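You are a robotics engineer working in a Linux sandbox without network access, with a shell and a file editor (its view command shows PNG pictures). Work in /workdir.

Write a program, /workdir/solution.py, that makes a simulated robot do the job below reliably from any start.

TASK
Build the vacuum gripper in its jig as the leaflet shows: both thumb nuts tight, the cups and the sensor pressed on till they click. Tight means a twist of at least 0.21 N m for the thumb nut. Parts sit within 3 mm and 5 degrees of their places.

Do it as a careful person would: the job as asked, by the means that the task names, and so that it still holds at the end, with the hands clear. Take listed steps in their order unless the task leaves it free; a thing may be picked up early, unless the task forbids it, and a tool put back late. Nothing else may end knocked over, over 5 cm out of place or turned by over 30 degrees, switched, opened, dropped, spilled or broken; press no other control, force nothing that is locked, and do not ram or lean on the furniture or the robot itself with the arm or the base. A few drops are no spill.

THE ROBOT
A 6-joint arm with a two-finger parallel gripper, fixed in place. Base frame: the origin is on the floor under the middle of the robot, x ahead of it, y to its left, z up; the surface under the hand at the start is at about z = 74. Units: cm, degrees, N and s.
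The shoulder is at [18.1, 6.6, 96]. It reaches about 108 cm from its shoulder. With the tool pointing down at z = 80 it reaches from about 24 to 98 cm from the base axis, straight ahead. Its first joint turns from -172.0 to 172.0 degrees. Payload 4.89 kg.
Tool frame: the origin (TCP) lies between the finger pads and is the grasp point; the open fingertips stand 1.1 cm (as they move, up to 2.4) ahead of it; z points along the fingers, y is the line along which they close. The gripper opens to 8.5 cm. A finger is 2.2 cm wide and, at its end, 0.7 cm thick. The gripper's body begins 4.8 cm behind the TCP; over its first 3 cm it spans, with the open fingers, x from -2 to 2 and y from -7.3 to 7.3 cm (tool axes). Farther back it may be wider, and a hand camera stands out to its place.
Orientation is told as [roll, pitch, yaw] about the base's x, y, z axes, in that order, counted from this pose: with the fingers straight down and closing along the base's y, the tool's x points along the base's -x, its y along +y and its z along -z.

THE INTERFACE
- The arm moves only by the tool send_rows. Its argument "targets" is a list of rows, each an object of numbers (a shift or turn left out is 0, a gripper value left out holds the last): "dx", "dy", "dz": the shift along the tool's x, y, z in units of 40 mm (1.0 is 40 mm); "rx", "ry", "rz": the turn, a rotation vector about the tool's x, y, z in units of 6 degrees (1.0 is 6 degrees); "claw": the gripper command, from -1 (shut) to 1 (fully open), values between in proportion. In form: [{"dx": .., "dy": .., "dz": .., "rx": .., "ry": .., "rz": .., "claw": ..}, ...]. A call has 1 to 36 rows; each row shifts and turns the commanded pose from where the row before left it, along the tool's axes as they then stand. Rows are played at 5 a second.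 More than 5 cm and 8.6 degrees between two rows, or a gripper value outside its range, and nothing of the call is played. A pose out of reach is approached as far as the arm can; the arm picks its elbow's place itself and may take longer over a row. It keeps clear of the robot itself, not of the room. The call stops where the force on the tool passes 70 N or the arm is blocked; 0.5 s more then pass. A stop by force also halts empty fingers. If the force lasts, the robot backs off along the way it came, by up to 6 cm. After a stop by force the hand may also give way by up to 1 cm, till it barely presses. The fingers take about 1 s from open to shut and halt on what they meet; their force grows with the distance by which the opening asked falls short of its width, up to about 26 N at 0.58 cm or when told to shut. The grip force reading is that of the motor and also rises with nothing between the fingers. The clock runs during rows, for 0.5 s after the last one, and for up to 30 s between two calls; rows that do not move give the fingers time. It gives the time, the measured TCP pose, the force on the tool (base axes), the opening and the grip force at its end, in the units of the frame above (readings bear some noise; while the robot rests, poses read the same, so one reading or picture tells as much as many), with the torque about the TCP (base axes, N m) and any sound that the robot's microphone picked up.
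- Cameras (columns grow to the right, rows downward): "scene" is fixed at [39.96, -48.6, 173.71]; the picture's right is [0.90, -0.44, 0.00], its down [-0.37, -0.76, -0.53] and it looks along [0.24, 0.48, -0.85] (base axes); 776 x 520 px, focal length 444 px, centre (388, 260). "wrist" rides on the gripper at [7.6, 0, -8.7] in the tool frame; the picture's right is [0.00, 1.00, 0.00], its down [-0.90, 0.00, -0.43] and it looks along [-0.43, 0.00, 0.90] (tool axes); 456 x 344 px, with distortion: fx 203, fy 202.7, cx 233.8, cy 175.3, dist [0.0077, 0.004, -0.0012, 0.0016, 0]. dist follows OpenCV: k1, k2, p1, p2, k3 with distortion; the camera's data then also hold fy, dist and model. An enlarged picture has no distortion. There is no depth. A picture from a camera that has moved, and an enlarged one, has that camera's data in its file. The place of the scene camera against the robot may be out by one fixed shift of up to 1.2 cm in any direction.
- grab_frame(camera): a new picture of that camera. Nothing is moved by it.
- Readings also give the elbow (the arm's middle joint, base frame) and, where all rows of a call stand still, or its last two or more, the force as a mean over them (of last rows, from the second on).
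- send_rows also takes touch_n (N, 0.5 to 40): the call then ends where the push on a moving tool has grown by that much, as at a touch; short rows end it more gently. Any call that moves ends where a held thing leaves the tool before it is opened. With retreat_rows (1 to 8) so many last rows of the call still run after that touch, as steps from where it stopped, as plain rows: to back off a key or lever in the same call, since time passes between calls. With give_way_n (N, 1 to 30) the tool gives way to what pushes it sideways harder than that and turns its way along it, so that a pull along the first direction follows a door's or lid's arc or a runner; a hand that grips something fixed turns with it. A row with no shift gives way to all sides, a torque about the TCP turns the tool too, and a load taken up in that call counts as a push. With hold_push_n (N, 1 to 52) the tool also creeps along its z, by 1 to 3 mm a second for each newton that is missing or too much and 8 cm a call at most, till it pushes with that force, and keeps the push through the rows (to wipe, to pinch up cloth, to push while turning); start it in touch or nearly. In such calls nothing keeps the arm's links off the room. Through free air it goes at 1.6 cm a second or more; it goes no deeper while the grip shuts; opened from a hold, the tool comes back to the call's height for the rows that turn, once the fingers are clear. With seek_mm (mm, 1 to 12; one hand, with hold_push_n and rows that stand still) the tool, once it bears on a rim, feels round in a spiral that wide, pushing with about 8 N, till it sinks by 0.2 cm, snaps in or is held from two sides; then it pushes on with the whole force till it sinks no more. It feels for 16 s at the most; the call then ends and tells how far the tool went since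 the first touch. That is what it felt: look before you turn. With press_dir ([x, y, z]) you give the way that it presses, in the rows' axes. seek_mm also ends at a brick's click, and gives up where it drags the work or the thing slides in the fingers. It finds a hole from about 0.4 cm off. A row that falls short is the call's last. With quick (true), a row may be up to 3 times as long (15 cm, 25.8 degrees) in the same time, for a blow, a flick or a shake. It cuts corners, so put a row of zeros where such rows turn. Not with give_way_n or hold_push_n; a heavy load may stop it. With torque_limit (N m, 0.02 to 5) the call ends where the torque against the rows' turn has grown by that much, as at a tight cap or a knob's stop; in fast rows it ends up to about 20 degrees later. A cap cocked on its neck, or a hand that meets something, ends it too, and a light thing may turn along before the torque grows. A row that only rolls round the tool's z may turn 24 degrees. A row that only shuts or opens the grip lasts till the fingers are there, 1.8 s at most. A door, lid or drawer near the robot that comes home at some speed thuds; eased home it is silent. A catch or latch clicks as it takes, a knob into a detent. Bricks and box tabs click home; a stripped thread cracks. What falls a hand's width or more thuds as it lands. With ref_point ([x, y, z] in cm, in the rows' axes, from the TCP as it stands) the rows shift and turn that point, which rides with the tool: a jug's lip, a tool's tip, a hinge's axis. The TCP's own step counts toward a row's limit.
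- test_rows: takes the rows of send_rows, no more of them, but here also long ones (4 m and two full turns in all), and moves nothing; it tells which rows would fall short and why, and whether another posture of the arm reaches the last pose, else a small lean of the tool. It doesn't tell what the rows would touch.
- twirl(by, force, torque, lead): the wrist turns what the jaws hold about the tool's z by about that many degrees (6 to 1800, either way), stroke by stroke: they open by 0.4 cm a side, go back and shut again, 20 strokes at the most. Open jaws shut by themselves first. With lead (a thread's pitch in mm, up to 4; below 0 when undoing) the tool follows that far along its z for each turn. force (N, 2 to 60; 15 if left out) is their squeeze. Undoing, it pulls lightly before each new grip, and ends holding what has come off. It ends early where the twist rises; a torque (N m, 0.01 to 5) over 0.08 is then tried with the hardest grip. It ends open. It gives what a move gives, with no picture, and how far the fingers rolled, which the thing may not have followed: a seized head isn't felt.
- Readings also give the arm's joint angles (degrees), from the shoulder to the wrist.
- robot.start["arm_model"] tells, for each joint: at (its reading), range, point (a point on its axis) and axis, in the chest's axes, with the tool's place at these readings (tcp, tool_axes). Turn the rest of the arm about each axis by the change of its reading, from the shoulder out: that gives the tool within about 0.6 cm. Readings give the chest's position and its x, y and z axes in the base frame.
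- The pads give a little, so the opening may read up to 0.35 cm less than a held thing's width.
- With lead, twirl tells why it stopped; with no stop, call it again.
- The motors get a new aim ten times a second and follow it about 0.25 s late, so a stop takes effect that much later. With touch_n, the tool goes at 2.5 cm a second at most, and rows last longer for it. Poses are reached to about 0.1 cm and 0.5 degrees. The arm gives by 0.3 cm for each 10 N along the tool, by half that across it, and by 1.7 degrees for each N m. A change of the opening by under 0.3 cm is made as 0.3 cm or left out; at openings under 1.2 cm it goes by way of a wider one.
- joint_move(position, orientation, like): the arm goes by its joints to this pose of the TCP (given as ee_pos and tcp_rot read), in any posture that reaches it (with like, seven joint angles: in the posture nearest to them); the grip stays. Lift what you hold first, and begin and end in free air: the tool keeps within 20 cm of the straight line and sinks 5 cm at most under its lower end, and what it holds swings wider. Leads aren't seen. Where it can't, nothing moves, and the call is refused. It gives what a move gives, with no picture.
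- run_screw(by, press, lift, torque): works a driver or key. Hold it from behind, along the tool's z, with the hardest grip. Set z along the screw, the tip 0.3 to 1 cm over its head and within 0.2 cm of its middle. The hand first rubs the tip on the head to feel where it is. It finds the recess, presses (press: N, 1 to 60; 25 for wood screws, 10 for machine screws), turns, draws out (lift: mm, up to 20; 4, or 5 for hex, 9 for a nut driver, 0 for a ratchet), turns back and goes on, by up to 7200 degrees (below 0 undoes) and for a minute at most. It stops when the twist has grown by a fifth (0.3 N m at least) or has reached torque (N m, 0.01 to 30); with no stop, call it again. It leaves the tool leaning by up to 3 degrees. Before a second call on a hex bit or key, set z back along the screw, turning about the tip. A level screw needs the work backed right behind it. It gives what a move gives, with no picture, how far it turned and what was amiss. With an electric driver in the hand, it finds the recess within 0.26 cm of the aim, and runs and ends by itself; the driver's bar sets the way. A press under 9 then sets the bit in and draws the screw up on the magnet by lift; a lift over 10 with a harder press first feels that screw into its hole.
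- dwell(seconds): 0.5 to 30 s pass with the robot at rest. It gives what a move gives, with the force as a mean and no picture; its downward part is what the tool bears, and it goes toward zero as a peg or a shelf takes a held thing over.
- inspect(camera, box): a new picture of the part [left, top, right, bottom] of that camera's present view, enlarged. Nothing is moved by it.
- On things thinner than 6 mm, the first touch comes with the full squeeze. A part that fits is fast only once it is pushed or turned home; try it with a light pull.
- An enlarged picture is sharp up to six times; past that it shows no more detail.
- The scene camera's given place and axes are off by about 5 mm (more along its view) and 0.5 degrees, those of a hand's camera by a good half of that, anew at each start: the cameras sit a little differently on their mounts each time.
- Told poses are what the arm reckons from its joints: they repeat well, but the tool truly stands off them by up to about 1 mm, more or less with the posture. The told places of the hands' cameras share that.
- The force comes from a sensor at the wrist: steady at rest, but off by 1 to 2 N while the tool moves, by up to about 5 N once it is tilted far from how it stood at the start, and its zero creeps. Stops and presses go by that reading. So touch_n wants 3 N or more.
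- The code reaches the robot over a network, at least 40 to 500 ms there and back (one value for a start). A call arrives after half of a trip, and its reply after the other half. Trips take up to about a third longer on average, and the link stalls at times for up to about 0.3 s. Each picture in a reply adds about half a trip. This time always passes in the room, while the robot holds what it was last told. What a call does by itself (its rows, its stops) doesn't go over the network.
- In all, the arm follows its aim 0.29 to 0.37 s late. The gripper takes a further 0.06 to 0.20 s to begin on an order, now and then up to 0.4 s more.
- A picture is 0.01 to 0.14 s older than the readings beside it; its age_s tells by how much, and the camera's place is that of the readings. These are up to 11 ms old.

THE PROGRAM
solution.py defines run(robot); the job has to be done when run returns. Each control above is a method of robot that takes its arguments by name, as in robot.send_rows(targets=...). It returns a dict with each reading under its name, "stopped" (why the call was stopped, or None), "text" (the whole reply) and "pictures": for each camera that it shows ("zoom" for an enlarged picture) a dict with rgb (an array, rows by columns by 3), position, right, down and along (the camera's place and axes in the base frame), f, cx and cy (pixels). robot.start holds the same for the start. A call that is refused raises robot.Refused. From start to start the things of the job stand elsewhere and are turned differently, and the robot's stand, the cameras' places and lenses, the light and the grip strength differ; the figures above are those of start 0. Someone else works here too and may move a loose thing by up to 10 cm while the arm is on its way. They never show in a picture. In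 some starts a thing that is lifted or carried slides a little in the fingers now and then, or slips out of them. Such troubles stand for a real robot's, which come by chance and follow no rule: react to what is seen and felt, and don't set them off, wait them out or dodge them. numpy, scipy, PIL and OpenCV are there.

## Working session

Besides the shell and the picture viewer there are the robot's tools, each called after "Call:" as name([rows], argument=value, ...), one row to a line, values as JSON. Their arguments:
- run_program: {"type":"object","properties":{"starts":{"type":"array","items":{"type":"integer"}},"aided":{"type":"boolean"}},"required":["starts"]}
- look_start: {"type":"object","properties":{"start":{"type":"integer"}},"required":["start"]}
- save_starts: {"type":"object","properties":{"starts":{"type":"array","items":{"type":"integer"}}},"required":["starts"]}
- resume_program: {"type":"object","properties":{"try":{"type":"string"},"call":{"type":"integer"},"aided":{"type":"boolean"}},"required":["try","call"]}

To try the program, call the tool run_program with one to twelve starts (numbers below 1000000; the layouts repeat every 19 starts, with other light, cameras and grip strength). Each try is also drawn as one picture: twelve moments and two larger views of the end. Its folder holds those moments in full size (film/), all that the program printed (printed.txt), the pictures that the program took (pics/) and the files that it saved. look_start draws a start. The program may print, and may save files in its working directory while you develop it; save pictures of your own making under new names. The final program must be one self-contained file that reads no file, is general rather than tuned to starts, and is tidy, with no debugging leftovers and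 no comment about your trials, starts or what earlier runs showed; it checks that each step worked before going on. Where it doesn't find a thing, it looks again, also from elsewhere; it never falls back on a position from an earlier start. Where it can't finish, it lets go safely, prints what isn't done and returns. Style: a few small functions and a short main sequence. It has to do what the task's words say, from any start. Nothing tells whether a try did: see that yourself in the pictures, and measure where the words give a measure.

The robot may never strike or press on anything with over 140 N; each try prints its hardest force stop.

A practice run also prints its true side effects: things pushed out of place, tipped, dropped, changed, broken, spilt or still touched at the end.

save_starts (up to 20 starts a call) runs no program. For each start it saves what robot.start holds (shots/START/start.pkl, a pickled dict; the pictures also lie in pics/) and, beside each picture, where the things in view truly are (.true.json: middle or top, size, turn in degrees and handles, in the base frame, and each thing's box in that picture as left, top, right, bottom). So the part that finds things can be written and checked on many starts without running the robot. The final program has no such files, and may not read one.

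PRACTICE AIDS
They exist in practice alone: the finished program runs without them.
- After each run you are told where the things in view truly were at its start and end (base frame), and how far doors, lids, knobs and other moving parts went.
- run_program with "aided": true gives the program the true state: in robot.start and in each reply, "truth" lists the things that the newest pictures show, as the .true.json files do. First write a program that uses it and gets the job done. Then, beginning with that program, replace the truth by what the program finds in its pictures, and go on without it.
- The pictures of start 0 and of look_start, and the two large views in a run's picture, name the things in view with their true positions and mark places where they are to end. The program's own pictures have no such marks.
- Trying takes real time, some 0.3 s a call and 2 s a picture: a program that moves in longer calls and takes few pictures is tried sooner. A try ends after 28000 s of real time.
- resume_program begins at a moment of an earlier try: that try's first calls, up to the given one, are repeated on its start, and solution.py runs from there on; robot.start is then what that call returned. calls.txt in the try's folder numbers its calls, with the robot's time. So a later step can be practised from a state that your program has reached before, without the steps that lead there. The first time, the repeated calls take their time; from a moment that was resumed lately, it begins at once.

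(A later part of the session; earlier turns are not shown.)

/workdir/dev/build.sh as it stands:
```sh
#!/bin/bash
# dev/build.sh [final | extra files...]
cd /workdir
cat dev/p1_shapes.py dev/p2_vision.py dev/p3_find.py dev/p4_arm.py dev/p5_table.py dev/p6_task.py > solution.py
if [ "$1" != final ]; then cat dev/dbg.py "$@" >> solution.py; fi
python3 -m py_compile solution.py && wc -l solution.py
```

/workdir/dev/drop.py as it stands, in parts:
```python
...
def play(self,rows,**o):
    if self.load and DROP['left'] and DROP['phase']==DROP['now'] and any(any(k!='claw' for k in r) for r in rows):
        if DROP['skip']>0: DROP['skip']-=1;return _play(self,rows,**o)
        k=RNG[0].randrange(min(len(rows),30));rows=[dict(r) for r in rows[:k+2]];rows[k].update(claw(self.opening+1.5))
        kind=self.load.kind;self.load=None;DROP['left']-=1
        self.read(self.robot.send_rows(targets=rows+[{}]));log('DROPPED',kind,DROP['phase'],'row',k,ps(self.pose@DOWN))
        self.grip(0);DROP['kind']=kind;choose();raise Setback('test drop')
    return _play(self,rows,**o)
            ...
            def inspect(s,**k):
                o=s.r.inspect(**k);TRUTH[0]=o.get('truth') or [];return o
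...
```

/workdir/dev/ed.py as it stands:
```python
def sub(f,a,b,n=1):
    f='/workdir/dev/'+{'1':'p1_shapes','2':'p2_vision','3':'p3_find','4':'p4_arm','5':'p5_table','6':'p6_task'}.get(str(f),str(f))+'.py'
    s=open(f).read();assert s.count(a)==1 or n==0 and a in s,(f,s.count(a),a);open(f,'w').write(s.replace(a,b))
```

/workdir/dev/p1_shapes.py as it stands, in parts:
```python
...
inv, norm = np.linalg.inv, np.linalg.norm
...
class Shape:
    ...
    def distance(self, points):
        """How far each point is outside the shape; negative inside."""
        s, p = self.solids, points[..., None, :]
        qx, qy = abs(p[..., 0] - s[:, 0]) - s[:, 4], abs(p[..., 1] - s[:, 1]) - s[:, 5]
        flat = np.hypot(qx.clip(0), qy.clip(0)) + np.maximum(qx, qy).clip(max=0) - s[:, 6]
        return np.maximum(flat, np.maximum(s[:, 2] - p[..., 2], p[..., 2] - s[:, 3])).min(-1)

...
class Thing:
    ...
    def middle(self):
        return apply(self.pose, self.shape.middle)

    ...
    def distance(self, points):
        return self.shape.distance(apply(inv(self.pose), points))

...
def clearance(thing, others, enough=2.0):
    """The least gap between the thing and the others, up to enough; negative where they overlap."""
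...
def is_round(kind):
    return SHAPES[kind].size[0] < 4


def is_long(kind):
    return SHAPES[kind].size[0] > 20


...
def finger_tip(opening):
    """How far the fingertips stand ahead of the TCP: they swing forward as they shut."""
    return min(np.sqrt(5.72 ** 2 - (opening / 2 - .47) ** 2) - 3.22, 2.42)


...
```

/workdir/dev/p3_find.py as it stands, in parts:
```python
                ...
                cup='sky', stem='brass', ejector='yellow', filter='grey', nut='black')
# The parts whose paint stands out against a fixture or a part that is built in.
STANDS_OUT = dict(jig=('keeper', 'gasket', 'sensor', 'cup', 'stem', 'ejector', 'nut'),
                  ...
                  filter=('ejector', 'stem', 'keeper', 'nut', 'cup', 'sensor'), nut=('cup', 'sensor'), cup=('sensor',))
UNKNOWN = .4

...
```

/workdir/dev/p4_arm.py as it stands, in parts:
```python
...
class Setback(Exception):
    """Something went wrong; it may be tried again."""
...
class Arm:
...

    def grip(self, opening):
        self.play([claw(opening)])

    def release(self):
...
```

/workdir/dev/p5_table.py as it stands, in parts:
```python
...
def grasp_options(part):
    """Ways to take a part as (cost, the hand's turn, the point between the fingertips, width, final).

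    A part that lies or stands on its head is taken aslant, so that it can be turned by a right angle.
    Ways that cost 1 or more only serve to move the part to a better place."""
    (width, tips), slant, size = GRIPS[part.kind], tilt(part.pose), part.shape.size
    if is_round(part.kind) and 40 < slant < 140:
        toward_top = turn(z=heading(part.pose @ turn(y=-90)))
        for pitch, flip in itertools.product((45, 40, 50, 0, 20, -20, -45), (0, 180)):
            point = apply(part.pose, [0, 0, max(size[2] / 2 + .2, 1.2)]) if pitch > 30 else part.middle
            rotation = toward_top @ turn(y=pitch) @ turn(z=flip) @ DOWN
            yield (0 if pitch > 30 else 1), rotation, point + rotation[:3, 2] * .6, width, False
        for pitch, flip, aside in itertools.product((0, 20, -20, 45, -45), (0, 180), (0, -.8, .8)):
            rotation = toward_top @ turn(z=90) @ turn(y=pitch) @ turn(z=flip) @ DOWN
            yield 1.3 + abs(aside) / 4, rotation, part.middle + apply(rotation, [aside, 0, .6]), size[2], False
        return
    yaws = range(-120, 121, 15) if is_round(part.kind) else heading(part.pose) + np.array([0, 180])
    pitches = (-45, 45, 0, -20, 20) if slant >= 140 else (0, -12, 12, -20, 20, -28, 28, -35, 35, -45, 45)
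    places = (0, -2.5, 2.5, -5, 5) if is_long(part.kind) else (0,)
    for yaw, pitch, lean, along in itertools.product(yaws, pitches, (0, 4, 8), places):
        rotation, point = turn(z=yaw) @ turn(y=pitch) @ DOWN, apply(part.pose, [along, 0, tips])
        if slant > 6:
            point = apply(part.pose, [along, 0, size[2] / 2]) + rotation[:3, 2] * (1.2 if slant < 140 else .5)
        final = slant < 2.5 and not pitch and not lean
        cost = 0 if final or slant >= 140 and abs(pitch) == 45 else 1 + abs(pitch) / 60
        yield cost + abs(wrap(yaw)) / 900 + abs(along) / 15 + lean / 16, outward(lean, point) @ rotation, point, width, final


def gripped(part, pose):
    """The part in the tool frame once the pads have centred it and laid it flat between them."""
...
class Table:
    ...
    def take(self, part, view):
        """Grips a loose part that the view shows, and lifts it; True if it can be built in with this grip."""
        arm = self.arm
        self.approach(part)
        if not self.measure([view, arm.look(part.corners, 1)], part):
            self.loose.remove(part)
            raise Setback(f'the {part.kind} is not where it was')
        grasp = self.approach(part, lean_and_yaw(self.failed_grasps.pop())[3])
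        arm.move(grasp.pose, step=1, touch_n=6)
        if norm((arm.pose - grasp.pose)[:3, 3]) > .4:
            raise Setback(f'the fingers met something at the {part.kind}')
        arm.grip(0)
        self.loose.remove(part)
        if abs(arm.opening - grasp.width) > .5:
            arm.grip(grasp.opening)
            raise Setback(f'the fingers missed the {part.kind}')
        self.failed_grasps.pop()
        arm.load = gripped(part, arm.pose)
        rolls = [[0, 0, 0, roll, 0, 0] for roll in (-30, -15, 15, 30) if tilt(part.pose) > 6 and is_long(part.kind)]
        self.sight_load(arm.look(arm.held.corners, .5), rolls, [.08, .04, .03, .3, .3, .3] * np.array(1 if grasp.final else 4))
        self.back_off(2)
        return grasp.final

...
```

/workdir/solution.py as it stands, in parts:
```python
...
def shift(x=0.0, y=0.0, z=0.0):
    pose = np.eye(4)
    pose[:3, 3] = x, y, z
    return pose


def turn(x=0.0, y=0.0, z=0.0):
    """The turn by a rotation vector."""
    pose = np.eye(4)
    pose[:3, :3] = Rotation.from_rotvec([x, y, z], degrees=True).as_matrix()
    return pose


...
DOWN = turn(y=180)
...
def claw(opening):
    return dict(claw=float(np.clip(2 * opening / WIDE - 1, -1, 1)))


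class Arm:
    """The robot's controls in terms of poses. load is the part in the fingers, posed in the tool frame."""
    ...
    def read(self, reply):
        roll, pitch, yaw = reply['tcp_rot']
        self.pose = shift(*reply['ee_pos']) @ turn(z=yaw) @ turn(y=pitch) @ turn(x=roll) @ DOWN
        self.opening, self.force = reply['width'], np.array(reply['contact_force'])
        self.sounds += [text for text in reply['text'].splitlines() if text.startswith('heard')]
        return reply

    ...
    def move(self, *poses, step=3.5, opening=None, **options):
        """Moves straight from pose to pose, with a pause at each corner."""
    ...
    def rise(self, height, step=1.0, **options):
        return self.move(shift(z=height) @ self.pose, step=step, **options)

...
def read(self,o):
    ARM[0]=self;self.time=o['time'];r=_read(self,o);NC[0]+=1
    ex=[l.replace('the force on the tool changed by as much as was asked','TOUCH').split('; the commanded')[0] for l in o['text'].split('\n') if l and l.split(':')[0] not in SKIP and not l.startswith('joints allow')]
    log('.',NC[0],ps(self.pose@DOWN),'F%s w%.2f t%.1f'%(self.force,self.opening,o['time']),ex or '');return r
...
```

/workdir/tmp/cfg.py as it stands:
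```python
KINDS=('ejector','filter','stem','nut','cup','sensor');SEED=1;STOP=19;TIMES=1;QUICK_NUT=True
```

```bash
cd /workdir && cat > tmp/e10.py <<'EOF'
import sys; sys.path.insert(0,'/workdir/dev')
from ed import sub
sub(3,'''        if clearance(part, kept, .1) > -.1 and all(other.distance(part.middle) > .4 for other in kept):
''','''        apart = all(other.distance(part.middle) > .4 and norm(other.middle - part.middle) > 1 for other in kept)
        if apart and clearance(part, kept, .1) > -.1:
''')
EOF
python3 tmp/e10.py; echo "KINDS=('flange','gasket','manifold','beam','keeper');SEED=2;STOP=12;TIMES=2;QUICK_NUT=True" > tmp/cfg.py; dev/build.sh tmp/cfg.py dev/drop.py
```

```text
1610 solution.py
```

Call:
run_program(starts=[40,41,42,44], aided=true)

```text
start 40: the program ran to its end; ended at 616 s after 264 calls; force stops 4, the hardest at 70 N; side effects: none; picture: runs/015_start40/film.png
truly, at the start (base frame, cm): arm flange middle [53.0, -1.4, 78.5], turned 167.0 degrees; flat gasket middle [63.0, 18.5, 75.2], turned -90.0 degrees; vacuum manifold middle [67.6, 4.8, 75.3], turned -41.0 degrees; gripper beam middle [79.4, 8.9, 74.6], turned 92.0 degrees; keeper strip middle [80.0, -38.4, 75.3], turned -87.0 degrees; ejector cartridge middle [57.9, -34.8, 75.6], turned 23.0 degrees; filter cartridge middle [73.4, -27.0, 75.6], turned 135.0 degrees; ejector cartridge middle [46.7, -36.8, 75.6], turned -47.0 degrees; cup stem middle [46.5, -41.3, 76.2], turned -68.0 degrees; cup stem middle [59.3, -65.2, 76.2], turned -88.0 degrees; cup stem middle [82.5, -20.3, 76.2], turned -45.0 degrees; cup stem middle [45.6, -20.1, 76.2], turned 37.0 degrees; thumb nut middle [82.4, 29.3, 74.7], turned -57.0 degrees; thumb nut middle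 [67.9, 29.3, 74.7], turned 140.0 degrees; suction cup middle [74.4, -62.6, 75.2], turned 35.0 degrees; suction cup middle [57.5, -12.2, 75.2], turned -63.0 degrees
truly, at the end (base frame, cm): arm flange middle [67.0, -18.0, 79.5], turned 90.0 degrees; flat gasket middle [50.0, 8.8, 74.2], turned -90.0 degrees; vacuum manifold middle [67.6, 4.8, 75.3], turned -41.0 degrees; gripper beam middle [79.4, 8.9, 74.6], turned 92.0 degrees; keeper strip middle [80.0, -38.4, 75.3], turned -87.0 degrees; ejector cartridge middle [57.9, -34.8, 75.6], turned 23.0 degrees; filter cartridge middle [73.4, -27.0, 75.6], turned 135.0 degrees; ejector cartridge middle [46.7, -36.8, 75.6], turned -47.0 degrees; cup stem middle [46.5, -41.3, 76.2], turned -68.0 degrees; cup stem middle [59.3, -65.2, 76.2], turned -88.0 degrees; cup stem middle [82.5, -20.3, 76.2], turned -45.0 degrees; cup stem middle [45.6, -20.1, 76.2], turned 37.0 degrees; thumb nut middle [82.4, 29.3, 74.7], turned -57.0 degrees; thumb nut middle [67.9, 29.3, 74.7], turned 140.0 degrees; suction cup middle [74.4, -62.6, 75.2], turned 35.0 degrees; suction cup middle [57.5, -12.2, 75.2], turned -63.0 degrees
Trying again: test drop.
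Trying again: test drop.
Trying again: the arm was stopped: stopped in row 1: the held thing left the tool; the commanded pose is now the measured one.
Trying again: the gasket slipped.
Trying again: the arm was stopped: stopped in row 1: the held thing left the tool; the commanded pose is now the measured one.
Trying again: the fingers missed the gasket.
Trying again: the arm was stopped: stopped in row 1: the force on the tool passed its limit at 70 N (the readings are from after the stop); the commanded pose is now the measured one.
Trying again: the arm was stopped: stopped in row 1: the held thing left the tool; the commanded pose is now the measured one.
Trying again: the arm was stopped: stopped in row 1: the force on the tool passed its limit at 70 N (the readings are from after the stop); the commanded pose is now the measured one.
Trying again: the arm was stopped: stopped in row 1: the held thing left the tool; the commanded pose is now the measured one.
Trying again: the gasket is not where it was.
Trying again: the arm was stopped: stopped in row 1: the held thing left the tool; the commanded pose is now the measured one.
Trying again: the arm was stopped: stopped in row 1: the force on the tool passed its limit at 70 N (the readings are from after the stop); the commanded pose is now the measured one.
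Trying again: the arm was stopped: stopped in row 1: the force on the tool passed its limit at 70 N (the readings are from after the stop); the commanded pose is now the measured one.
Trying again: the fingers missed the gasket.
Stopped: the gasket could not be built in. Not built in: gasket, manifold, ejector, filter, ejector, beam, stem, stem, stem, stem, keeper, nut, nut, cup, cup, cup, cup, sensor

start 41: the program ran to its end; ended at 626 s after 285 calls; force stops 1, the hardest at 70 N; side effects: none; picture: runs/015_start41/film.png
truly, at the start (base frame, cm): arm flange middle [77.7, 42.8, 78.5], turned 19.0 degrees; flat gasket middle [68.0, 28.5, 75.2], turned -90.0 degrees; vacuum manifold middle [44.7, 11.3, 75.3], turned -110.0 degrees; gripper beam middle [91.9, 21.4, 74.6], turned -106.0 degrees; keeper strip middle [83.6, -28.2, 75.3], turned -81.0 degrees; ejector cartridge middle [52.9, -9.1, 75.6], turned -90.0 degrees; filter cartridge middle [61.8, -45.6, 75.6], turned 84.0 degrees; ejector cartridge middle [55.6, -35.1, 75.6], turned -120.0 degrees; cup stem middle [73.9, -55.6, 76.2], turned 96.0 degrees; cup stem middle [57.7, -47.5, 76.2], turned 133.0 degrees; cup stem middle [72.1, -41.6, 76.2], turned -80.0 degrees; cup stem middle [57.0, -30.0, 76.2], turned -18.0 degrees; thumb nut middle [62.4, 0.5, 74.7], turned -110.0 degrees; thumb nut middle [52.7, 1.7, 74.7], turned -126.0 degrees; suction cup middle [44.5, -33.7, 75.2], turned -70.0 degrees; suction cup middle [60.1, -17.9, 75.2], turned -24.0 degrees
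truly, at the end (base frame, cm): arm flange middle [72.0, -8.0, 79.5], turned 90.0 degrees; flat gasket middle [58.9, 18.9, 74.2], turned -86.0 degrees; vacuum manifold middle [44.7, 11.3, 75.3], turned -110.0 degrees; gripper beam middle [91.9, 21.4, 74.6], turned -106.0 degrees; keeper strip middle [83.6, -28.2, 75.3], turned -81.0 degrees; ejector cartridge middle [52.9, -9.1, 75.6], turned -90.0 degrees; filter cartridge middle [61.8, -45.6, 75.6], turned 84.0 degrees; ejector cartridge middle [55.6, -35.1, 75.6], turned -120.0 degrees; cup stem middle [73.9, -55.6, 76.2], turned 96.0 degrees; cup stem middle [57.7, -47.5, 76.2], turned 133.0 degrees; cup stem middle [72.1, -41.6, 76.2], turned -80.0 degrees; cup stem middle [57.0, -30.0, 76.2], turned -18.0 degrees; thumb nut middle [62.4, 0.5, 74.7], turned -110.0 degrees; thumb nut middle [52.7, 1.7, 74.7], turned -126.0 degrees; suction cup middle [44.5, -33.7, 75.2], turned -70.0 degrees; suction cup middle [60.1, -17.9, 75.2], turned -24.0 degrees
Trying again: test drop.
Trying again: test drop.
Trying again: test drop.
Trying again: the arm was stopped: stopped in row 1: the held thing left the tool; the commanded pose is now the measured one.
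Trying again: the arm was stopped: stopped in row 1: the held thing left the tool; the commanded pose is now the measured one.
Trying again: the fingers missed the gasket.
Trying again: the fingers missed the gasket.
Trying again: the arm was stopped: stopped in row 1: the held thing left the tool; the commanded pose is now the measured one.
Trying again: the arm was stopped: stopped in row 1: the held thing left the tool; the commanded pose is now the measured one.
Trying again: the arm was stopped: stopped in row 1: the held thing left the tool; the commanded pose is now the measured one.
Trying again: the arm was stopped: stopped in row 3: the held thing left the tool; the commanded pose is now the measured one.
Trying again: the fingers missed the gasket.
Trying again: the fingers missed the gasket.
Trying again: the fingers missed the gasket.
Trying again: the arm was stopped: stopped in row 1: the force on the tool passed its limit at 70 N (the readings are from after the stop); the commanded pose is now the measured one.
Trying again: the fingers missed the gasket.
Stopped: the gasket could not be built in. Not built in: gasket, manifold, ejector, filter, ejector, beam, stem, stem, stem, stem, keeper, nut, nut, cup, cup, cup, cup, sensor

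start 42: the program ran to its end; ended at 641 s after 288 calls; force stops 0; side effects: none; picture: runs/015_start42/film.png
truly, at the start (base frame, cm): arm flange middle [63.8, 5.3, 78.5], turned 8.0 degrees; flat gasket middle [73.2, 48.3, 75.2], turned -93.0 degrees; vacuum manifold middle [51.5, 10.6, 75.3], turned -78.0 degrees; gripper beam middle [86.4, 37.6, 74.6], turned -175.0 degrees; keeper strip middle [89.8, -9.7, 75.3], turned -89.0 degrees; ejector cartridge middle [61.0, -26.7, 75.6], turned -106.0 degrees; filter cartridge middle [85.5, -1.4, 75.6], turned 70.0 degrees; ejector cartridge middle [85.5, 22.6, 75.6], turned -141.0 degrees; cup stem middle [91.7, 7.5, 76.2], turned -163.0 degrees; cup stem middle [67.1, -8.0, 76.2], turned 168.0 degrees; cup stem middle [58.0, -8.6, 76.2], turned -4.0 degrees; cup stem middle [59.8, -20.8, 76.2], turned 105.0 degrees; thumb nut middle [82.6, 49.5, 74.7], turned -171.0 degrees; thumb nut middle [62.6, 39.2, 74.7], turned 34.0 degrees; suction cup middle [65.6, -24.8, 75.2], turned -71.0 degrees; suction cup middle [53.4, -0.4, 75.2], turned -2.0 degrees
truly, at the end (base frame, cm): arm flange middle [77.0, 12.0, 79.5], turned 90.0 degrees; flat gasket middle [64.1, 21.6, 74.2], turned -90.0 degrees; vacuum manifold middle [51.5, 10.6, 75.3], turned -78.0 degrees; gripper beam middle [86.4, 37.6, 74.6], turned -175.0 degrees; keeper strip middle [89.8, -9.7, 75.3], turned -89.0 degrees; ejector cartridge middle [61.0, -26.7, 75.6], turned -106.0 degrees; ejector cartridge middle [85.5, 22.6, 75.6], turned -141.0 degrees; cup stem middle [91.7, 7.5, 76.2], turned -163.0 degrees; cup stem middle [67.1, -8.0, 76.2], turned 168.0 degrees; cup stem middle [58.0, -8.6, 76.2], turned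 -4.0 degrees; cup stem middle [59.8, -20.8, 76.2], turned 105.0 degrees; thumb nut middle [82.6, 49.5, 74.7], turned -171.0 degrees; thumb nut middle [62.6, 39.2, 74.7], turned 34.0 degrees; suction cup middle [65.6, -24.8, 75.2], turned -71.0 degrees; suction cup middle [53.4, -0.4, 75.2], turned -2.0 degrees; suction cup middle [69.9, -33.1, 75.2], turned -161.0 degrees
Trying again: test drop.
Trying again: test drop.
Trying again: test drop.
Trying again: the fingers missed the gasket.
Trying again: the fingers missed the gasket.
Trying again: the fingers missed the gasket.
Trying again: the arm was stopped: stopped in row 1: the held thing left the tool; the commanded pose is now the measured one.
Trying again: the arm was stopped: stopped in row 1: the held thing left the tool; the commanded pose is now the measured one.
Trying again: the arm was stopped: stopped in row 1: the held thing left the tool; the commanded pose is now the measured one.
Trying again: the fingers missed the gasket.
Trying again: the arm was stopped: stopped in row 1: the held thing left the tool; the commanded pose is now the measured one.
Trying again: the arm was stopped: stopped in row 1: the held thing left the tool; the commanded pose is now the measured one.
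Trying again: the arm was stopped: stopped in row 1: the held thing left the tool; the commanded pose is now the measured one.
Trying again: the arm was stopped: stopped in row 1: the held thing left the tool; the commanded pose is now the measured one.
Trying again: the fingers missed the gasket.
Trying again: the arm was stopped: stopped in row 1: the held thing left the tool; the commanded pose is now the measured one.
Stopped: the gasket could not be built in. Not built in: gasket, manifold, ejector, filter, ejector, beam, stem, stem, stem, stem, keeper, nut, nut, cup, cup, cup, cup, sensor

start 44: the program ran to its end; ended at 228 s after 115 calls; force stops 0; side effects: none; picture: runs/015_start44/film.png
truly, at the start (base frame, cm): arm flange middle [72.8, 8.6, 78.5], turned -119.0 degrees; flat gasket middle [78.0, 33.5, 75.2], turned -90.0 degrees; vacuum manifold middle [68.6, 20.8, 75.3], turned 145.0 degrees; gripper beam middle [89.5, 18.3, 74.6], turned -78.0 degrees; keeper strip middle [94.9, -23.8, 75.3], turned -96.0 degrees; ejector cartridge middle [69.2, -12.0, 75.6], turned 103.0 degrees; filter cartridge middle [64.5, -24.7, 75.6], turned 31.0 degrees; ejector cartridge middle [59.8, -21.2, 75.6], turned 25.0 degrees; cup stem middle [75.9, -28.9, 76.2], turned 15.0 degrees; cup stem middle [71.1, -20.2, 76.2], turned 166.0 degrees; cup stem middle [62.3, -13.4, 76.2], turned 154.0 degrees; cup stem middle [79.3, -43.6, 76.2], turned -162.0 degrees; thumb nut middle [81.0, 46.9, 74.7], turned 79.0 degrees; thumb nut middle [79.1, 22.7, 74.7], turned -45.0 degrees; suction cup middle [64.9, -6.3, 75.2], turned -135.0 degrees; suction cup middle [64.3, -0.7, 75.2], turned -78.0 degrees
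truly, at the end (base frame, cm): arm flange middle [81.4, -3.1, 79.8], turned -90.0 degrees; flat gasket middle [78.0, 33.5, 75.2], turned -90.0 degrees; gripper beam middle [89.5, 18.3, 74.6], turned -78.0 degrees; keeper strip middle [94.9, -23.8, 75.3], turned -96.0 degrees; ejector cartridge middle [69.2, -12.0, 75.6], turned 103.0 degrees; filter cartridge middle [64.5, -24.7, 75.6], turned 31.0 degrees; ejector cartridge middle [59.8, -21.2, 75.6], turned 25.0 degrees; cup stem middle [75.9, -28.9, 76.2], turned 15.0 degrees; cup stem middle [71.1, -20.2, 76.2], turned 166.0 degrees; cup stem middle [62.3, -13.4, 76.2], turned 154.0 degrees; cup stem middle [79.3, -43.6, 76.2], turned -162.0 degrees; suction cup middle [64.9, -6.3, 75.2], turned -135.0 degrees; suction cup middle [64.3, -0.7, 75.2], turned -78.0 degrees; suction cup middle [88.4, -43.2, 75.2], turned -60.0 degrees; suction cup middle [72.4, -39.8, 75.2], turned -21.0 degrees; part sensor middle [72.2, -25.2, 75.6], turned -26.0 degrees
Trying again: test drop.
Stopped: no flange is to be found. Not built in: flange, gasket, manifold, ejector, filter, ejector, beam, stem, stem, stem, stem, keeper, nut, nut, cup, cup, cup, cup, sensor
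```

```bash
cd /workdir && dev/build.sh; sed -n '/DROPPED gasket/,$p' runs/015_start40/log.txt | grep -v -E 'shows_paint|sight_stack|seen_at_seat|finish_in|update|truth' | cut -c1-200 | sed -n 1,95p
```

```text
1547 solution.py
  DROPPED gasket carry row 2 (60.67 12.70 80.82|0.1 0.1 89.6)
  . 63 (60.67 12.71 80.81|0.1 0.1 89.8) F[ 0.4 -0.6 -0.1] w0.00 t136.5 
 !! line_up Setback('test drop')
 > recover  t136 r155
  . 64 (60.67 12.69 85.80|0.1 0.1 89.8) F[-0.1 -0.6 -0.7] w0.00 t138.4 
  . 65 (60.74 12.64 90.07|0.1 0.1 89.8) F[-0.1  0.  -0.2] w0.00 t140.0 
  . 66 (63.05 12.75 94.96|-0.1 0.1 0.3) F[ 0.8  0.2 -0.2] w8.49 t143.3 
   . 68 (67.05 -17.86 85.36|-0.1 -0.5 89.9) F[ 0.3 -0.2 -0.1] w8.49 t147.9 
   . 70 (67.01 -18.08 85.36|0.3 -0.4 -90.1) F[ 0.9 -0.4  0.4] w8.49 t155.8 
 < plan_grasp G(62.43 16.96 77.38|0.0 -0.0 88.7) o6.1 True s0.32
 > examine  gasket(62.43 16.96 75.08|-0.0 0.0 88.7) m1.93 88.71 t156 r175
  . 72 (62.53 18.16 90.66|0.3 -0.0 88.5) F[ 0.2 -0.8 -0.2] w8.49 t163.8 
 < examine gasket(62.47 16.98 75.07|-0.0 0.0 88.7) m1.97 
 < plan_grasp G(62.47 16.98 77.38|0.0 -0.0 88.7) o6.1 True s0.32
 > take  gasket(62.47 16.98 75.07|-0.0 0.0 88.7) m1.97  t164 r180
  < plan_grasp G(62.47 16.98 77.38|0.0 -0.0 88.7) o6.1 True s0.32
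  . 74 (62.49 17.02 80.62|-0.1 -0.3 89.0) F[ 0.2 -0.6  0.1] w6.08 t166.2 
  fit measure gasket 0.98 d [-0.01  0.01 -0.01] [-0.2  0.2  0.1] (62.46 16.99 75.07|0.2 0.2 88.8) d041
  < plan_grasp G(62.46 16.99 77.38|0.0 -0.0 88.8) o6.1 True s0.32
  . 76 (62.44 16.92 80.53|0.1 0.2 88.5) F[0.2 0.3 0.1] w6.08 t167.9 
  . 77 (62.42 17.05 77.34|0.0 -0.1 88.9) F[ 0.6 -0.3 -0.6] w6.08 t170.2 
  . 78 (62.46 17.09 77.62|0.0 -0.0 88.9) F[ 0.1 -0.1 -0.4] w0.00 t172.3 ['stopped in row 1: the held thing left the tool']
 !! take Setback('the arm was stopped: stopped in row 1: the held thing left the tool; the commanded pose is now the measured one')
 > recover  t172 r186
  . 79 (62.42 17.11 82.65|-0.1 -0.1 88.9) F[ 0.9 -0.6 -0.7] w0.00 t174.3 
  . 80 (62.50 17.11 90.13|-0.1 -0.1 88.9) F[ 0.4 -0.4 -0.5] w0.00 t176.2 
  . 81 (64.83 17.04 94.88|0.1 0.1 -0.0) F[ 0.  -0.7 -0.6] w8.49 t179.6 
   . 83 (67.04 -18.00 85.48|0.2 -0.1 -90.1) F[ 0.5 -0.4 -1. ] w8.49 t184.0 
   . 85 (67.07 -17.89 85.45|0.2 0.0 90.0) F[-0.1 -0.4 -0.2] w8.49 t191.8 
 < plan_grasp G(62.46 16.99 77.38|0.0 -0.0 -91.2) o6.1 True s0.32
 > examine  gasket(62.46 16.99 75.07|0.2 0.2 88.8) m1.97 -91.22 t192 r205
  . 87 (62.32 15.78 90.47|0.0 -0.1 -91.3) F[ 0.3 -1.1 -0.3] w8.49 t200.6 
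 < examine gasket(62.62 16.99 75.08|0.0 0.0 89.1) m1.89 
 < plan_grasp G(62.62 16.99 77.38|0.0 -0.0 -90.9) o6.1 True s0.32
 > take  gasket(62.62 16.99 75.08|0.0 0.0 89.1) m1.89  t201 r211
  < plan_grasp G(62.62 16.99 77.38|0.0 -0.0 -90.9) o6.1 True s0.32
  . 89 (62.64 17.01 80.58|-0.1 -0.1 -90.7) F[-0.1 -0.8  0. ] w6.08 t202.9 
  fit measure gasket 0.90 d [-0.01  0.01 -0.08] [-0.4  0.1  0.1] (62.61 17.00 74.99|0.1 0.4 89.2) d048
  < plan_grasp G(62.62 17.44 77.15|0.0 -12.0 -90.8) o6.1 False s-0.93
  . 91 (62.62 18.13 80.37|0.4 -11.8 -90.9) F[ 0.  -0.6 -0.1] w6.08 t205.5 
  . 92 (62.60 17.42 77.12|-0.3 -12.0 -90.7) F[-0.6 -0.7  0.7] w6.08 t207.8 
  . 93 (62.60 17.42 77.14|-0.3 -12.0 -90.7) F[-0.3 -0.8  0.9] w4.80 t210.2 
  fit sight_load gasket 0.94 d [-0.04 -0.02 -0.01] [-0.4  0.3 -0. ] (62.56 16.96 75.01|-0.0 0.1 89.3) d049
  . 95 (62.59 17.43 79.11|-0.3 -12.0 -90.7) F[ 0.3 -0.2 -0.5] w4.80 t212.0 
 < take False
 > put_down  t212 r220
  < plan_rest (54.03 10.45 76.49|-179.7 11.9 89.3)
  . 96 (54.06 10.49 78.51|-0.3 -12.0 -90.7) F[ 0.2 -0.5  0. ] w4.80 t215.0 
  . 97 (53.99 10.41 76.99|-0.4 -12.0 -90.7) F[ 0.2 -0.6 -0.2] w2.88 t216.7 ['stopped in row 6: the held thing left the tool']
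 !! put_down Setback('the gasket slipped')
 > recover  t217 r225
  . 98 (54.01 10.43 76.97|-0.4 -12.0 -90.7) F[ 0.  -0.6 -0.1] w4.12 t218.4 
  . 99 (54.02 10.45 81.97|-0.3 -12.0 -90.7) F[-0.9 -1.2 -0.6] w4.12 t220.4 
  . 100 (53.95 10.46 90.11|-0.3 -12.0 -90.7) F[-0.3 -0.6 -0.7] w4.12 t222.5 
  . 101 (56.47 10.38 94.93|-0.2 0.1 -0.1) F[-0.9 -0.7 -0.6] w8.49 t226.1 
   . 103 (67.12 -18.04 85.35|0.1 0.3 -90.0) F[-0.2 -0.6 -0.6] w8.49 t230.6 
   . 105 (67.03 -17.86 85.36|0.2 -0.1 90.1) F[ 0.1 -1.1 -0.3] w8.49 t238.6 
 < plan_grasp G(53.98 10.08 76.34|0.0 -0.0 89.0) o6.1 True s1.10
 > examine  gasket(53.98 10.08 74.08|-0.0 0.0 89.0) m1.82 88.97 t239 r245
  . 107 (54.00 11.31 89.45|-0.2 0.5 89.0) F[-0.5 -0.9  0. ] w8.49 t244.7 
 < examine gasket(54.00 10.02 74.08|-0.0 0.0 88.9) m1.98 
 < plan_grasp G(54.00 10.02 76.34|0.0 -0.0 88.9) o6.1 True s1.10
 > take  gasket(54.00 10.02 74.08|-0.0 0.0 88.9) m1.98  t245 r249
  < plan_grasp G(54.00 10.02 76.34|0.0 -0.0 88.9) o6.1 True s1.10
  . 109 (53.96 10.11 79.50|0.0 -0.3 89.0) F[ 0.1 -1.1  0.5] w6.08 t247.4 
  fit measure gasket 1.00 d [ 0.01  0.   -0.  ] [ 0.  -0.   0.1] (54.01 10.02 74.08|-0.0 -0.0 89.0) d056
  < plan_grasp G(54.01 10.02 76.34|0.0 -0.0 89.0) o6.1 True s1.10
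  . 111 (54.01 9.95 79.62|0.2 0.2 89.0) F[ 0.6  0.1 -0.5] w6.08 t249.0 
  . 112 (54.01 10.07 76.31|0.0 -0.3 89.0) F[ 0.  -0.6 -0.3] w6.08 t251.3 
  . 113 (53.98 10.11 76.43|0.1 -0.1 89.0) F[ 0.9 -1.   0.7] w0.00 t253.4 ['stopped in row 1: the held thing left the tool']
 !! take Setback('the arm was stopped: stopped in row 1: the held thing left the tool; the commanded pose is now the measured one')
 > recover  t253 r256
  . 114 (53.91 10.09 81.42|0.1 -0.1 89.0) F[ 0.4 -0.5 -0.8] w0.00 t255.4 
  . 115 (53.95 10.07 90.13|0.1 -0.1 89.0) F[ 0.3 -0.5 -0.6] w0.00 t257.5 
  . 116 (56.43 10.12 94.84|-0.1 -0.2 0.0) F[ 0.2 -0.1 -0.4] w8.53 t260.9 
   . 118 (67.01 -18.08 85.28|0.0 0.3 -89.9) F[0.8 0.  0.2] w8.53 t265.5 
   . 120 (67.05 -17.80 85.44|0.5 0.1 89.7) F[ 0.5 -0.5 -0.5] w8.53 t273.4 
 < plan_grasp G(54.01 10.02 76.34|0.0 -0.0 -91.0) o6.1 True s1.10
 > examine  gasket(54.01 10.02 74.08|-0.0 -0.0 89.0) m1.98 -91.00 t273 r275
  . 122 (53.93 8.78 89.53|0.4 -0.2 -90.9) F[ 0.7 -0.9 -0.2] w8.53 t282.1 
 < examine gasket(53.95 10.05 74.08|-0.0 0.0 89.1) m1.92 
 < plan_grasp G(53.95 10.05 76.34|0.0 -0.0 -90.9) o6.1 True s1.10
 > take  gasket(53.95 10.05 74.08|-0.0 0.0 89.1) m1.92  t282 r281
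  < plan_grasp G(53.95 10.05 76.34|0.0 -0.0 -90.9) o6.1 True s1.10
  . 124 (53.89 10.08 79.55|-0.1 0.1 -90.9) F[-0.3 -0.8  0.1] w6.11 t284.3 
  fit measure gasket 0.99 d [-0.    0.   -0.01] [ 0.  -0.  -0.1] (53.95 10.05 74.07|-0.0 -0.0 89.0) d063
  < plan_grasp G(53.95 10.05 76.34|0.0 -0.0 -91.0) o6.1 True s1.10
  . 126 (54.03 10.02 79.55|0.0 0.1 -90.9) F[ 0.  -0.8  0.4] w6.11 t286.0 
  . 127 (53.94 10.04 76.36|-0.1 0.1 -91.4) F[ 0.6 -0.2  0. ] w6.11 t288.2 
  . 128 (53.89 10.05 76.41|0.0 0.1 -91.4) F[-1.5 -0.9  3.3] w0.00 t290.3 
  . 129 (53.88 10.05 76.43|0.0 0.1 -91.4) F[ 0.  -0.7 -0.9] w6.17 t292.7 
 !! take Setback('the fingers missed the gasket')
 > recover  t293 r288
  . 130 (53.85 10.05 81.30|0.0 0.1 -91.4) F[ 0.3 -0.9 -0.3] w6.17 t294.6 
  . 131 (53.90 10.06 90.07|0.0 0.1 -91.4) F[-0.2 -1.  -0.8] w6.17 t296.7 
```

```bash
cd /workdir && grep -h -B3 'passed its limit' runs/015_start4[01]/log.txt | grep -v '!!' | cut -c1-130; echo; for s in 41 42; do sed -n '/DROPPED gasket/,$p' runs/015_start$s/log.txt | grep -E 'DROPPED|fit measure' | cut -c1-120 | head -4;  sed -n '/DROPPED gasket/,$p' runs/015_start$s/log.txt | grep -B1 -E 'w0\.00|left the' | grep -v '!!' | grep -E '^  \. ' | cut -c1-100| head -8; done; sed -n '/DROPPED/,$p' runs/015_start44/log.txt | grep -E 'DROP|flange' | cut -c1-220 | head -20
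```

```text
  < plan_grasp G(53.82 10.05 76.34|0.0 -0.0 88.6) o6.1 True s0.40
  . 142 (53.80 10.05 79.50|0.1 -0.0 88.2) F[ 0.3 -0.4 -0.4] w6.11 t324.9 
  . 143 (53.84 10.09 76.34|0.2 -0.0 88.7) F[ 0.6 -0.5 -0.3] w6.11 t327.1 
  . 144 (53.83 10.09 76.46|0.2 -0.0 88.7) F[ 0.3 -1.  -0.2] w0.00 t329.1 ['stops so far: 1, the hardest at 70 N', 'stopped in row 
--
  . 172 (53.86 10.03 79.49|0.1 0.3 88.4) F[ 0.2 -0.4  0.5] w6.11 t398.1 ['stops so far: 1, the hardest at 70 N']
  . 173 (53.84 10.15 76.33|-0.1 -0.3 88.4) F[0.6 0.3 0.4] w6.11 t400.3 ['stops so far: 1, the hardest at 70 N']
  . 174 (53.79 10.15 76.42|-0.1 -0.2 88.4) F[-0.7  0.2  1.2] w0.00 t402.4 ['stops so far: 1, the hardest at 70 N']
  . 175 (53.80 10.14 76.41|-0.2 -0.2 88.4) F[ 0.4 -0.7  0.6] w5.08 t403.6 ['stops so far: 2, the hardest at 70 N', 'stopped in row
--
  < plan_grasp G(50.16 8.83 76.34|0.0 -0.0 -90.2) o6.1 True s1.10
  . 230 (50.16 8.76 79.49|-0.2 0.1 -90.1) F[ 0.2 -0.1  0.3] w6.11 t539.0 ['stops so far: 2, the hardest at 70 N']
  . 231 (50.16 8.83 76.39|0.2 -0.2 -90.1) F[ 0.1 -0.2 -0.3] w6.11 t541.2 ['stops so far: 2, the hardest at 70 N']
  . 232 (50.16 8.90 76.43|0.1 -0.1 -90.1) F[ 0.1 -0.9  2.1] w0.00 t543.0 ['stops so far: 3, the hardest at 70 N', 'stopped in row 
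--
  < plan_grasp G(50.18 8.73 76.34|0.0 -0.0 89.9) o6.1 True s0.40
  . 245 (50.19 8.81 79.58|0.0 -0.2 89.9) F[ 0.3 -0.5  0. ] w6.08 t572.9 ['stops so far: 3, the hardest at 70 N']
  . 246 (50.18 8.69 76.32|-0.1 0.5 89.9) F[ 0.3 -0.6  0.5] w6.08 t575.1 ['stops so far: 3, the hardest at 70 N']
  . 247 (50.12 8.70 76.41|-0.1 0.1 89.5) F[ 0.7 -0.1  1.4] w0.00 t577.7 ['stops so far: 4, the hardest at 70 N', 'stopped in row 1
--
  . 264 (58.88 18.99 79.53|-0.1 0.2 94.1) F[-0.6 -0.7  0.8] w6.12 t578.0 
  . 265 (58.90 19.01 76.26|-0.1 0.2 94.1) F[-0.5 -1.   0.5] w6.12 t580.1 
  . 266 (58.87 19.02 76.31|0.2 -0.1 94.1) F[-1.7 -0.6  3.5] w0.00 t582.1 
  . 267 (58.87 18.98 76.62|0.2 0.0 94.1) F[ 0.  -0.9  1.4] w2.60 t583.4 ['stops so far: 1, the hardest at 70 N', 'stopped in row 1

  DROPPED gasket carry row 3 (64.47 19.76 80.75|-0.0 -0.3 89.9)
  fit measure gasket 0.97 d [ 0.01 -0.05 -0.06] [ 0.4 -0.2  0.2] (66.75 25.65 74.96|-0.2 -0.3 90.6) d049
  fit measure gasket 0.99 d [0.01 0.02 0.08] [-1.3  0.3  0.1] (67.15 25.74 75.09|0.3 1.3 91.2) d056
  fit measure gasket 0.96 d [-0.   -0.03  0.01] [0.6 0.3 0.1] (67.72 25.71 75.03|0.3 -0.6 92.4) d063
  . 82 (64.46 19.78 80.74|0.1 -0.2 89.9) F[ 0.  -0.1 -0.2] w0.00 t170.9 
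  . 83 (64.35 19.71 85.67|0.0 -0.2 89.9) F[-0.4 -0.2 -0.7] w0.00 t172.7 
  . 84 (64.36 19.71 90.06|0.0 -0.2 89.9) F[-0.2 -0.3 -0.1] w0.00 t174.2 
  . 96 (66.78 25.60 77.28|-0.1 -0.3 -89.1) F[ 0.  -0.3  0.4] w6.12 t202.2 
  . 97 (66.68 25.65 77.60|-0.1 -0.2 -89.1) F[ 0.1 -0.7  0.9] w0.00 t204.2 ['stopped in row 1: the he
  . 98 (66.62 25.68 82.57|0.0 -0.2 -89.1) F[-0.4 -0.3 -0.2] w0.00 t206.1 
  . 99 (66.61 25.66 90.09|0.0 -0.2 -89.1) F[-0.1 -0.5 -0.4] w0.00 t207.9 
  . 111 (67.12 25.64 77.31|0.0 0.4 91.2) F[-0.4 -0.6  0.2] w6.12 t236.6 
  DROPPED gasket carry row 4 (66.06 18.17 79.80|-0.1 -0.0 90.1)
  fit measure gasket 0.89 d [-0.03  0.05 -0.01] [0. 0. 0.] (66.07 21.59 74.10|-0.0 -0.0 91.3) d050
  fit measure gasket 0.97 d [-0.04 -0.03 -0.01] [-0.   0.   0.2] (66.04 21.52 74.09|0.0 0.0 91.7) d057
  fit measure gasket 0.81 d [-0.03  0.09  0.  ] [ 0. -0.  0.] (65.92 21.65 74.10|-0.0 -0.0 91.6) d064
  . 87 (66.06 18.19 79.80|-0.1 0.1 90.1) F[-0.3  1.  -0.2] w0.00 t177.1 
  . 88 (66.07 18.20 84.85|-0.1 0.1 90.1) F[-0.3  0.4 -0.2] w0.00 t178.8 
  . 89 (65.99 18.21 90.04|-0.1 0.1 90.1) F[ 0.1  0.1 -0.2] w0.00 t180.4 
  . 101 (66.01 21.59 76.37|-0.1 -0.1 -88.4) F[0.  0.4 0.2] w6.12 t209.2 
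  . 102 (66.01 21.58 76.42|0.0 -0.1 -88.5) F[-0.2  0.4  2.7] w0.00 t211.2 
  . 117 (66.03 21.49 76.36|0.3 -0.0 91.7) F[0.2 0.4 0.6] w6.12 t246.2 
  . 118 (66.01 21.43 76.40|0.1 -0.0 91.7) F[-0.7  0.3  1.4] w0.00 t248.2 
  . 133 (65.95 21.64 76.41|0.4 -0.0 -88.3) F[0.1 0.8 0.2] w6.07 t280.2 
  DROPPED flange settle row 1 (81.96 -3.05 79.73|-0.1 0.8 89.9)
  truth flange [([81.4, -3.1, 79.8], 10, -90.0)]
 > finish_in_place  flange@0 t95 r124
  > seen_at_seat  flange@0 t95 r124
   fit seen_at_seat flange 0.48 d [-0.   -0.02  0.08] [-0.1 -0.1  0. ] (81.75 -3.09 75.03|-0.1 0.1 89.8) d029
   fit seen_at_seat flange 0.41 d [-0.   -0.02  0.12] [-0.2 -0.   0.1] (81.81 -3.05 75.07|-0.0 0.2 90.0) d031
  truth flange [([81.4, -3.1, 79.8], 10, -90.0)]
  truth flange [([81.4, -3.1, 79.8], 10, -90.0)]
  truth flange [([81.4, -3.1, 79.8], 10, -90.0)]
  truth flange [([81.4, -3.1, 79.8], 10, -90.0)]
  truth flange [([81.4, -3.1, 79.8], 10, -90.0)]
  truth flange [([81.4, -3.1, 79.8], 10, -90.0)]
  truth flange [([81.4, -3.1, 79.8], 10, -90.0)]
  truth flange [([81.4, -3.1, 79.8], 10, -90.0)]
  truth flange [([81.4, -3.1, 79.8], 10, -90.0)]
  truth flange [([81.4, -3.1, 79.8], 10, -90.0)]
  truth flange [([81.4, -3.1, 79.8], 10, -90.0)]
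  truth flange [([81.4, -3.1, 79.8], 10, -90.0)]
  truth flange [([81.4, -3.1, 79.8], 10, -90.0)]
  truth flange [([81.4, -3.1, 79.8], 10, -90.0)]
```

```bash
cd /workdir && cp solution.py bak/clean_v3b.py && cat > tmp/x_pinch.py <<'EOF'

def run(robot):
    arm=Arm.__new__(Arm); arm.robot,arm.load,arm.sounds=robot,None,[]; arm.read(robot.start)
    def say(t,r=None): print(t,np.round(arm.pose[:3,3],2),'F',arm.force,'w',arm.opening,(r or {}).get('stopped') or '',(r or {}).get('gripper_force',''))
    def rows(t,rs,**o): say(t,arm.read(robot.send_rows(targets=rs,**o)))
    base=shift(54.01,10.02,79.5)@turn(z=89)@DOWN
    for name,op,close,push in (('touch light',5.5,4.5,0),('touch full',5.5,0,0),('push light',5.5,4.5,6),('push full',5.5,0,6),('wide full',6.1,0,0)):
        print('==',name)
        arm.move(base,opening=op)
        arm.rise(-2.8); arm.rise(-1,step=.15,touch_n=3); say('touch')
        if push: rows('shut',[claw(close)]+[{}]*4,hold_push_n=push)
        else: rows('shut',[claw(close)])
        rows('lift',[dict(dz=-.1)]*5)
        if arm.opening>4:
            rows('full',[claw(0)])
            rows('shake',[dict(dx=.5),dict(dx=-.5),dict(dy=.5),dict(dy=-.5),{}])
            rows('down',[dict(dz=.05)]*12,touch_n=3)
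        rows('open',[claw(6)])
        if arm.pose[2,3]<77: arm.rise(2)
        print([(x['centre'],x['tilt'],x['yaw']) for x in robot.inspect(camera='wrist',box=[0,0,456,344])['truth'] if 'gasket' in x['name']])
EOF
dev/build.sh final; cat tmp/x_pinch.py >> solution.py; sed -n 110,113p runs/015_start40/calls.txt | cut -c1-100
```

```text
1469 solution.py
110 247.6 s inspect
111 249.0 s send_rows
112 251.3 s send_rows
113 253.4 s send_rows
```

Call:
resume_program(try="015_start40", call=111, aided=true)

```text
start 40: the program ran to its end; ended at 347 s after 55 calls; force stops 0; side effects: none; picture: runs/016_start40/film.png
truly, at the start (base frame, cm): arm flange middle [53.0, -1.4, 78.5], turned 167.0 degrees; flat gasket middle [63.0, 18.5, 75.2], turned -90.0 degrees; vacuum manifold middle [67.6, 4.8, 75.3], turned -41.0 degrees; gripper beam middle [79.4, 8.9, 74.6], turned 92.0 degrees; keeper strip middle [80.0, -38.4, 75.3], turned -87.0 degrees; ejector cartridge middle [57.9, -34.8, 75.6], turned 23.0 degrees; filter cartridge middle [73.4, -27.0, 75.6], turned 135.0 degrees; ejector cartridge middle [46.7, -36.8, 75.6], turned -47.0 degrees; cup stem middle [46.5, -41.3, 76.2], turned -68.0 degrees; cup stem middle [59.3, -65.2, 76.2], turned -88.0 degrees; cup stem middle [82.5, -20.3, 76.2], turned -45.0 degrees; cup stem middle [45.6, -20.1, 76.2], turned 37.0 degrees; thumb nut middle [82.4, 29.3, 74.7], turned -57.0 degrees; thumb nut middle [67.9, 29.3, 74.7], turned 140.0 degrees; suction cup middle [74.4, -62.6, 75.2], turned 35.0 degrees; suction cup middle [57.5, -12.2, 75.2], turned -63.0 degrees
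truly, at the end (base frame, cm): arm flange middle [67.0, -18.0, 79.5], turned 90.0 degrees; flat gasket middle [54.0, 10.2, 74.2], turned -91.0 degrees; vacuum manifold middle [67.6, 4.8, 75.3], turned -41.0 degrees; gripper beam middle [79.4, 8.9, 74.6], turned 92.0 degrees; keeper strip middle [80.0, -38.4, 75.3], turned -87.0 degrees; ejector cartridge middle [57.9, -34.8, 75.6], turned 23.0 degrees; filter cartridge middle [73.4, -27.0, 75.6], turned 135.0 degrees; ejector cartridge middle [46.7, -36.8, 75.6], turned -47.0 degrees; cup stem middle [46.5, -41.3, 76.2], turned -68.0 degrees; cup stem middle [59.3, -65.2, 76.2], turned -88.0 degrees; cup stem middle [82.5, -20.3, 76.2], turned -45.0 degrees; cup stem middle [45.6, -20.1, 76.2], turned 37.0 degrees; thumb nut middle [82.4, 29.3, 74.7], turned -57.0 degrees; thumb nut middle [67.9, 29.3, 74.7], turned 140.0 degrees; suction cup middle [74.4, -62.6, 75.2], turned 35.0 degrees; suction cup middle [57.5, -12.2, 75.2], turned -63.0 degrees
se now lies on the row's line, as far along as the tool got 38.3
open [54.05 10.07 76.18] F [ 0.1 -0.3  0.2] w 6.01  0.1
[([54.0, 10.1, 74.2], 0, -91.0)]
== touch full
touch [54.    9.95 76.05] F [ 0.1 -0.3  0.2] w 5.49  
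shut [53.99  9.97 76.18] F [-1.4  0.   2.5] w 4.8  39.2
lift [53.96  9.96 78.02] F [-0.2 -0.5 -0.9] w 4.8  38.6
full [53.97  9.96 78.02] F [-0.4 -0.5 -0.7] w 4.8  39.3
shake [53.99  9.97 78.02] F [-0.2 -0.9 -0.6] w 4.8  38.9
down [54.01  9.97 76.19] F [ 0.8 -0.4 -0.2] w 4.8 stopped in row 12: the force on the tool changed by as much as was asked; the commanded pose now lies on the row's line, as far along as the tool got 38.9
open [54.01  9.97 76.19] F [ 0.7 -0.2 -0.6] w 6.01  0.1
[([54.0, 10.1, 74.2], 0, -91.0)]
== push light
touch [54.07 10.03 76.02] F [ 0.1 -0.1 -0.1] w 5.49  
shut [54.09 10.04 76.17] F [-0.8 -0.5  5.5] w 4.8  11.9
lift [54.07 10.04 77.91] F [ 0.2 -0.8 -1.5] w 4.8  11.1
full [54.07 10.03 77.91] F [ 0.2 -0.4 -1.3] w 4.8  38.4
shake [54.12 10.07 77.89] F [-0.2 -0.8 -0.8] w 4.8  38.5
down [54.09 10.06 76.17] F [ 0.7 -0.7  0.9] w 4.8 stopped in row 11: the force on the tool changed by as much as was asked; the commanded pose now lies on the row's line, as far along as the tool got 38.7
open [54.09 10.06 76.16] F [ 0.1 -0.9  0.5] w 6.01  0.0
[([54.1, 10.1, 74.2], 0, -91.0)]
== push full
touch [53.98  9.98 76.04] F [ 0.5 -1.1 -0.4] w 5.49  
shut [53.97 10.   76.16] F [-1.8  0.2  8.1] w 4.8  40.8
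lift [53.97  9.99 77.89] F [ 0.1 -0.4 -1.3] w 4.8  40.0
full [53.97  9.99 77.88] F [ 0.3 -0.6 -1.1] w 4.8  39.7
shake [54.04 10.04 77.9 ] F [-0.1 -0.1 -0.5] w 4.8  39.8
down [54.06 10.03 76.18] F [ 0.  -0.6 -0.1] w 4.8 stopped in row 11: the force on the tool changed by as much as was asked; the commanded pose now lies on the row's line, as far along as the tool got 40.2
open [54.06 10.03 76.18] F [ 0.  -0.3 -0.4] w 6.01  0.0
[([54.0, 10.2, 74.2], 0, -91.0)]
== wide full
touch [54.01 10.04 75.93] F [ 0.1 -0.3  0.6] w 6.01  
shut [54.04 10.02 76.18] F [-1.9 -0.7  7.8] w 4.8  40.0
lift [54.01 10.05 77.88] F [ 0.1 -0.3 -0.9] w 4.8  39.5
full [54.01 10.05 77.87] F [ 0.  -0.4 -1. ] w 4.8  40.1
shake [54.01 10.05 77.85] F [-0.8 -0.5 -0.9] w 4.8  40.1
down [54.03 10.02 76.18] F [ 0.2 -0.2  0.3] w 4.8 stopped in row 11: the force on the tool changed by as much as was asked; the commanded pose now lies on the row's line, as far along as the tool got 40.2
open [54.03 10.02 76.18] F [-0.1 -0.4  0. ] w 6.01  0.1
[([54.0, 10.2, 74.2], 0, -91.0)]
```

```bash
cd /workdir && cat > tmp/e11.py <<'EOF'
import sys; sys.path.insert(0,'/workdir/dev')
from ed import sub
sub(5,'''            raise Setback(f'the fingers met something at the {part.kind}')
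        arm.grip(0)
''','''            raise Setback(f'the fingers met something at the {part.kind}')
        if part.shape.size[2] < 1 and -gripped(part, arm.pose).middle[2] + finger_tip(grasp.width) < .35:
            arm.rise(-1, step=.15, touch_n=3)  # a thin part only holds with the fingertips down on what it lies on
        arm.grip(0)
''')
sub(5,"places = (0, -2.5, 2.5, -5, 5) if is_long(part.kind) else (0,)","places = (0, -2.5, 2.5, -5, 5) if is_long(part.kind) else (0,) if is_round(part.kind) else (0, -1.5, 1.5)")
sub(4,'''    def grip(self, opening):
        self.play([claw(opening)])
''','''    def grip(self, opening):
        self.read(self.robot.send_rows(targets=[claw(opening)]))
''')
s=open('/workdir/dev/p3_find.py').read()
old=s[s.index('# The parts whose paint stands out'):s.index('UNKNOWN = ')]
sub(3,old,'''# For each fixture and part that is built in, the parts that cannot be told from it by their paint.
LOOKS_LIKE = dict(jig='flange beam filter', nest='manifold filter', racks='gasket filter nut', rests='filter nut',
                  flange='beam filter nut', studs='beam filter sensor', gasket='nut', manifold='cup', ejector='stem',
                  filter='beam', beam='filter ejector', stem='ejector sensor', keeper='', nut='', cup='')
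''')
print(old)
EOF
python3 tmp/e11.py
```

```text
# The parts whose paint stands out against a fixture or a part that is built in.
STANDS_OUT = dict(jig=('keeper', 'gasket', 'sensor', 'cup', 'stem', 'ejector', 'nut'),
                  racks=('keeper', 'manifold', 'beam', 'flange', 'sensor', 'cup', 'stem', 'ejector'),
                  rests=('keeper', 'manifold', 'beam', 'flange', 'gasket', 'sensor', 'cup', 'stem', 'ejector'),
                  flange=('gasket', 'manifold', 'ejector', 'stem', 'cup', 'sensor'), gasket=('manifold', 'ejector', 'filter', 'beam', 'stem'),
                  manifold=('ejector', 'filter', 'beam', 'stem', 'keeper', 'nut', 'sensor'),
                  beam=('stem', 'keeper', 'nut', 'cup', 'sensor'), keeper=('nut', 'cup', 'sensor'),
                  studs=('gasket', 'manifold', 'ejector', 'stem', 'keeper', 'nut', 'cup'), stem=('keeper', 'nut', 'cup'), ejector=('beam', 'keeper', 'nut', 'cup', 'sensor'),
                  filter=('ejector', 'stem', 'keeper', 'nut', 'cup', 'sensor'), nut=('cup', 'sensor'), cup=('sensor',))
```

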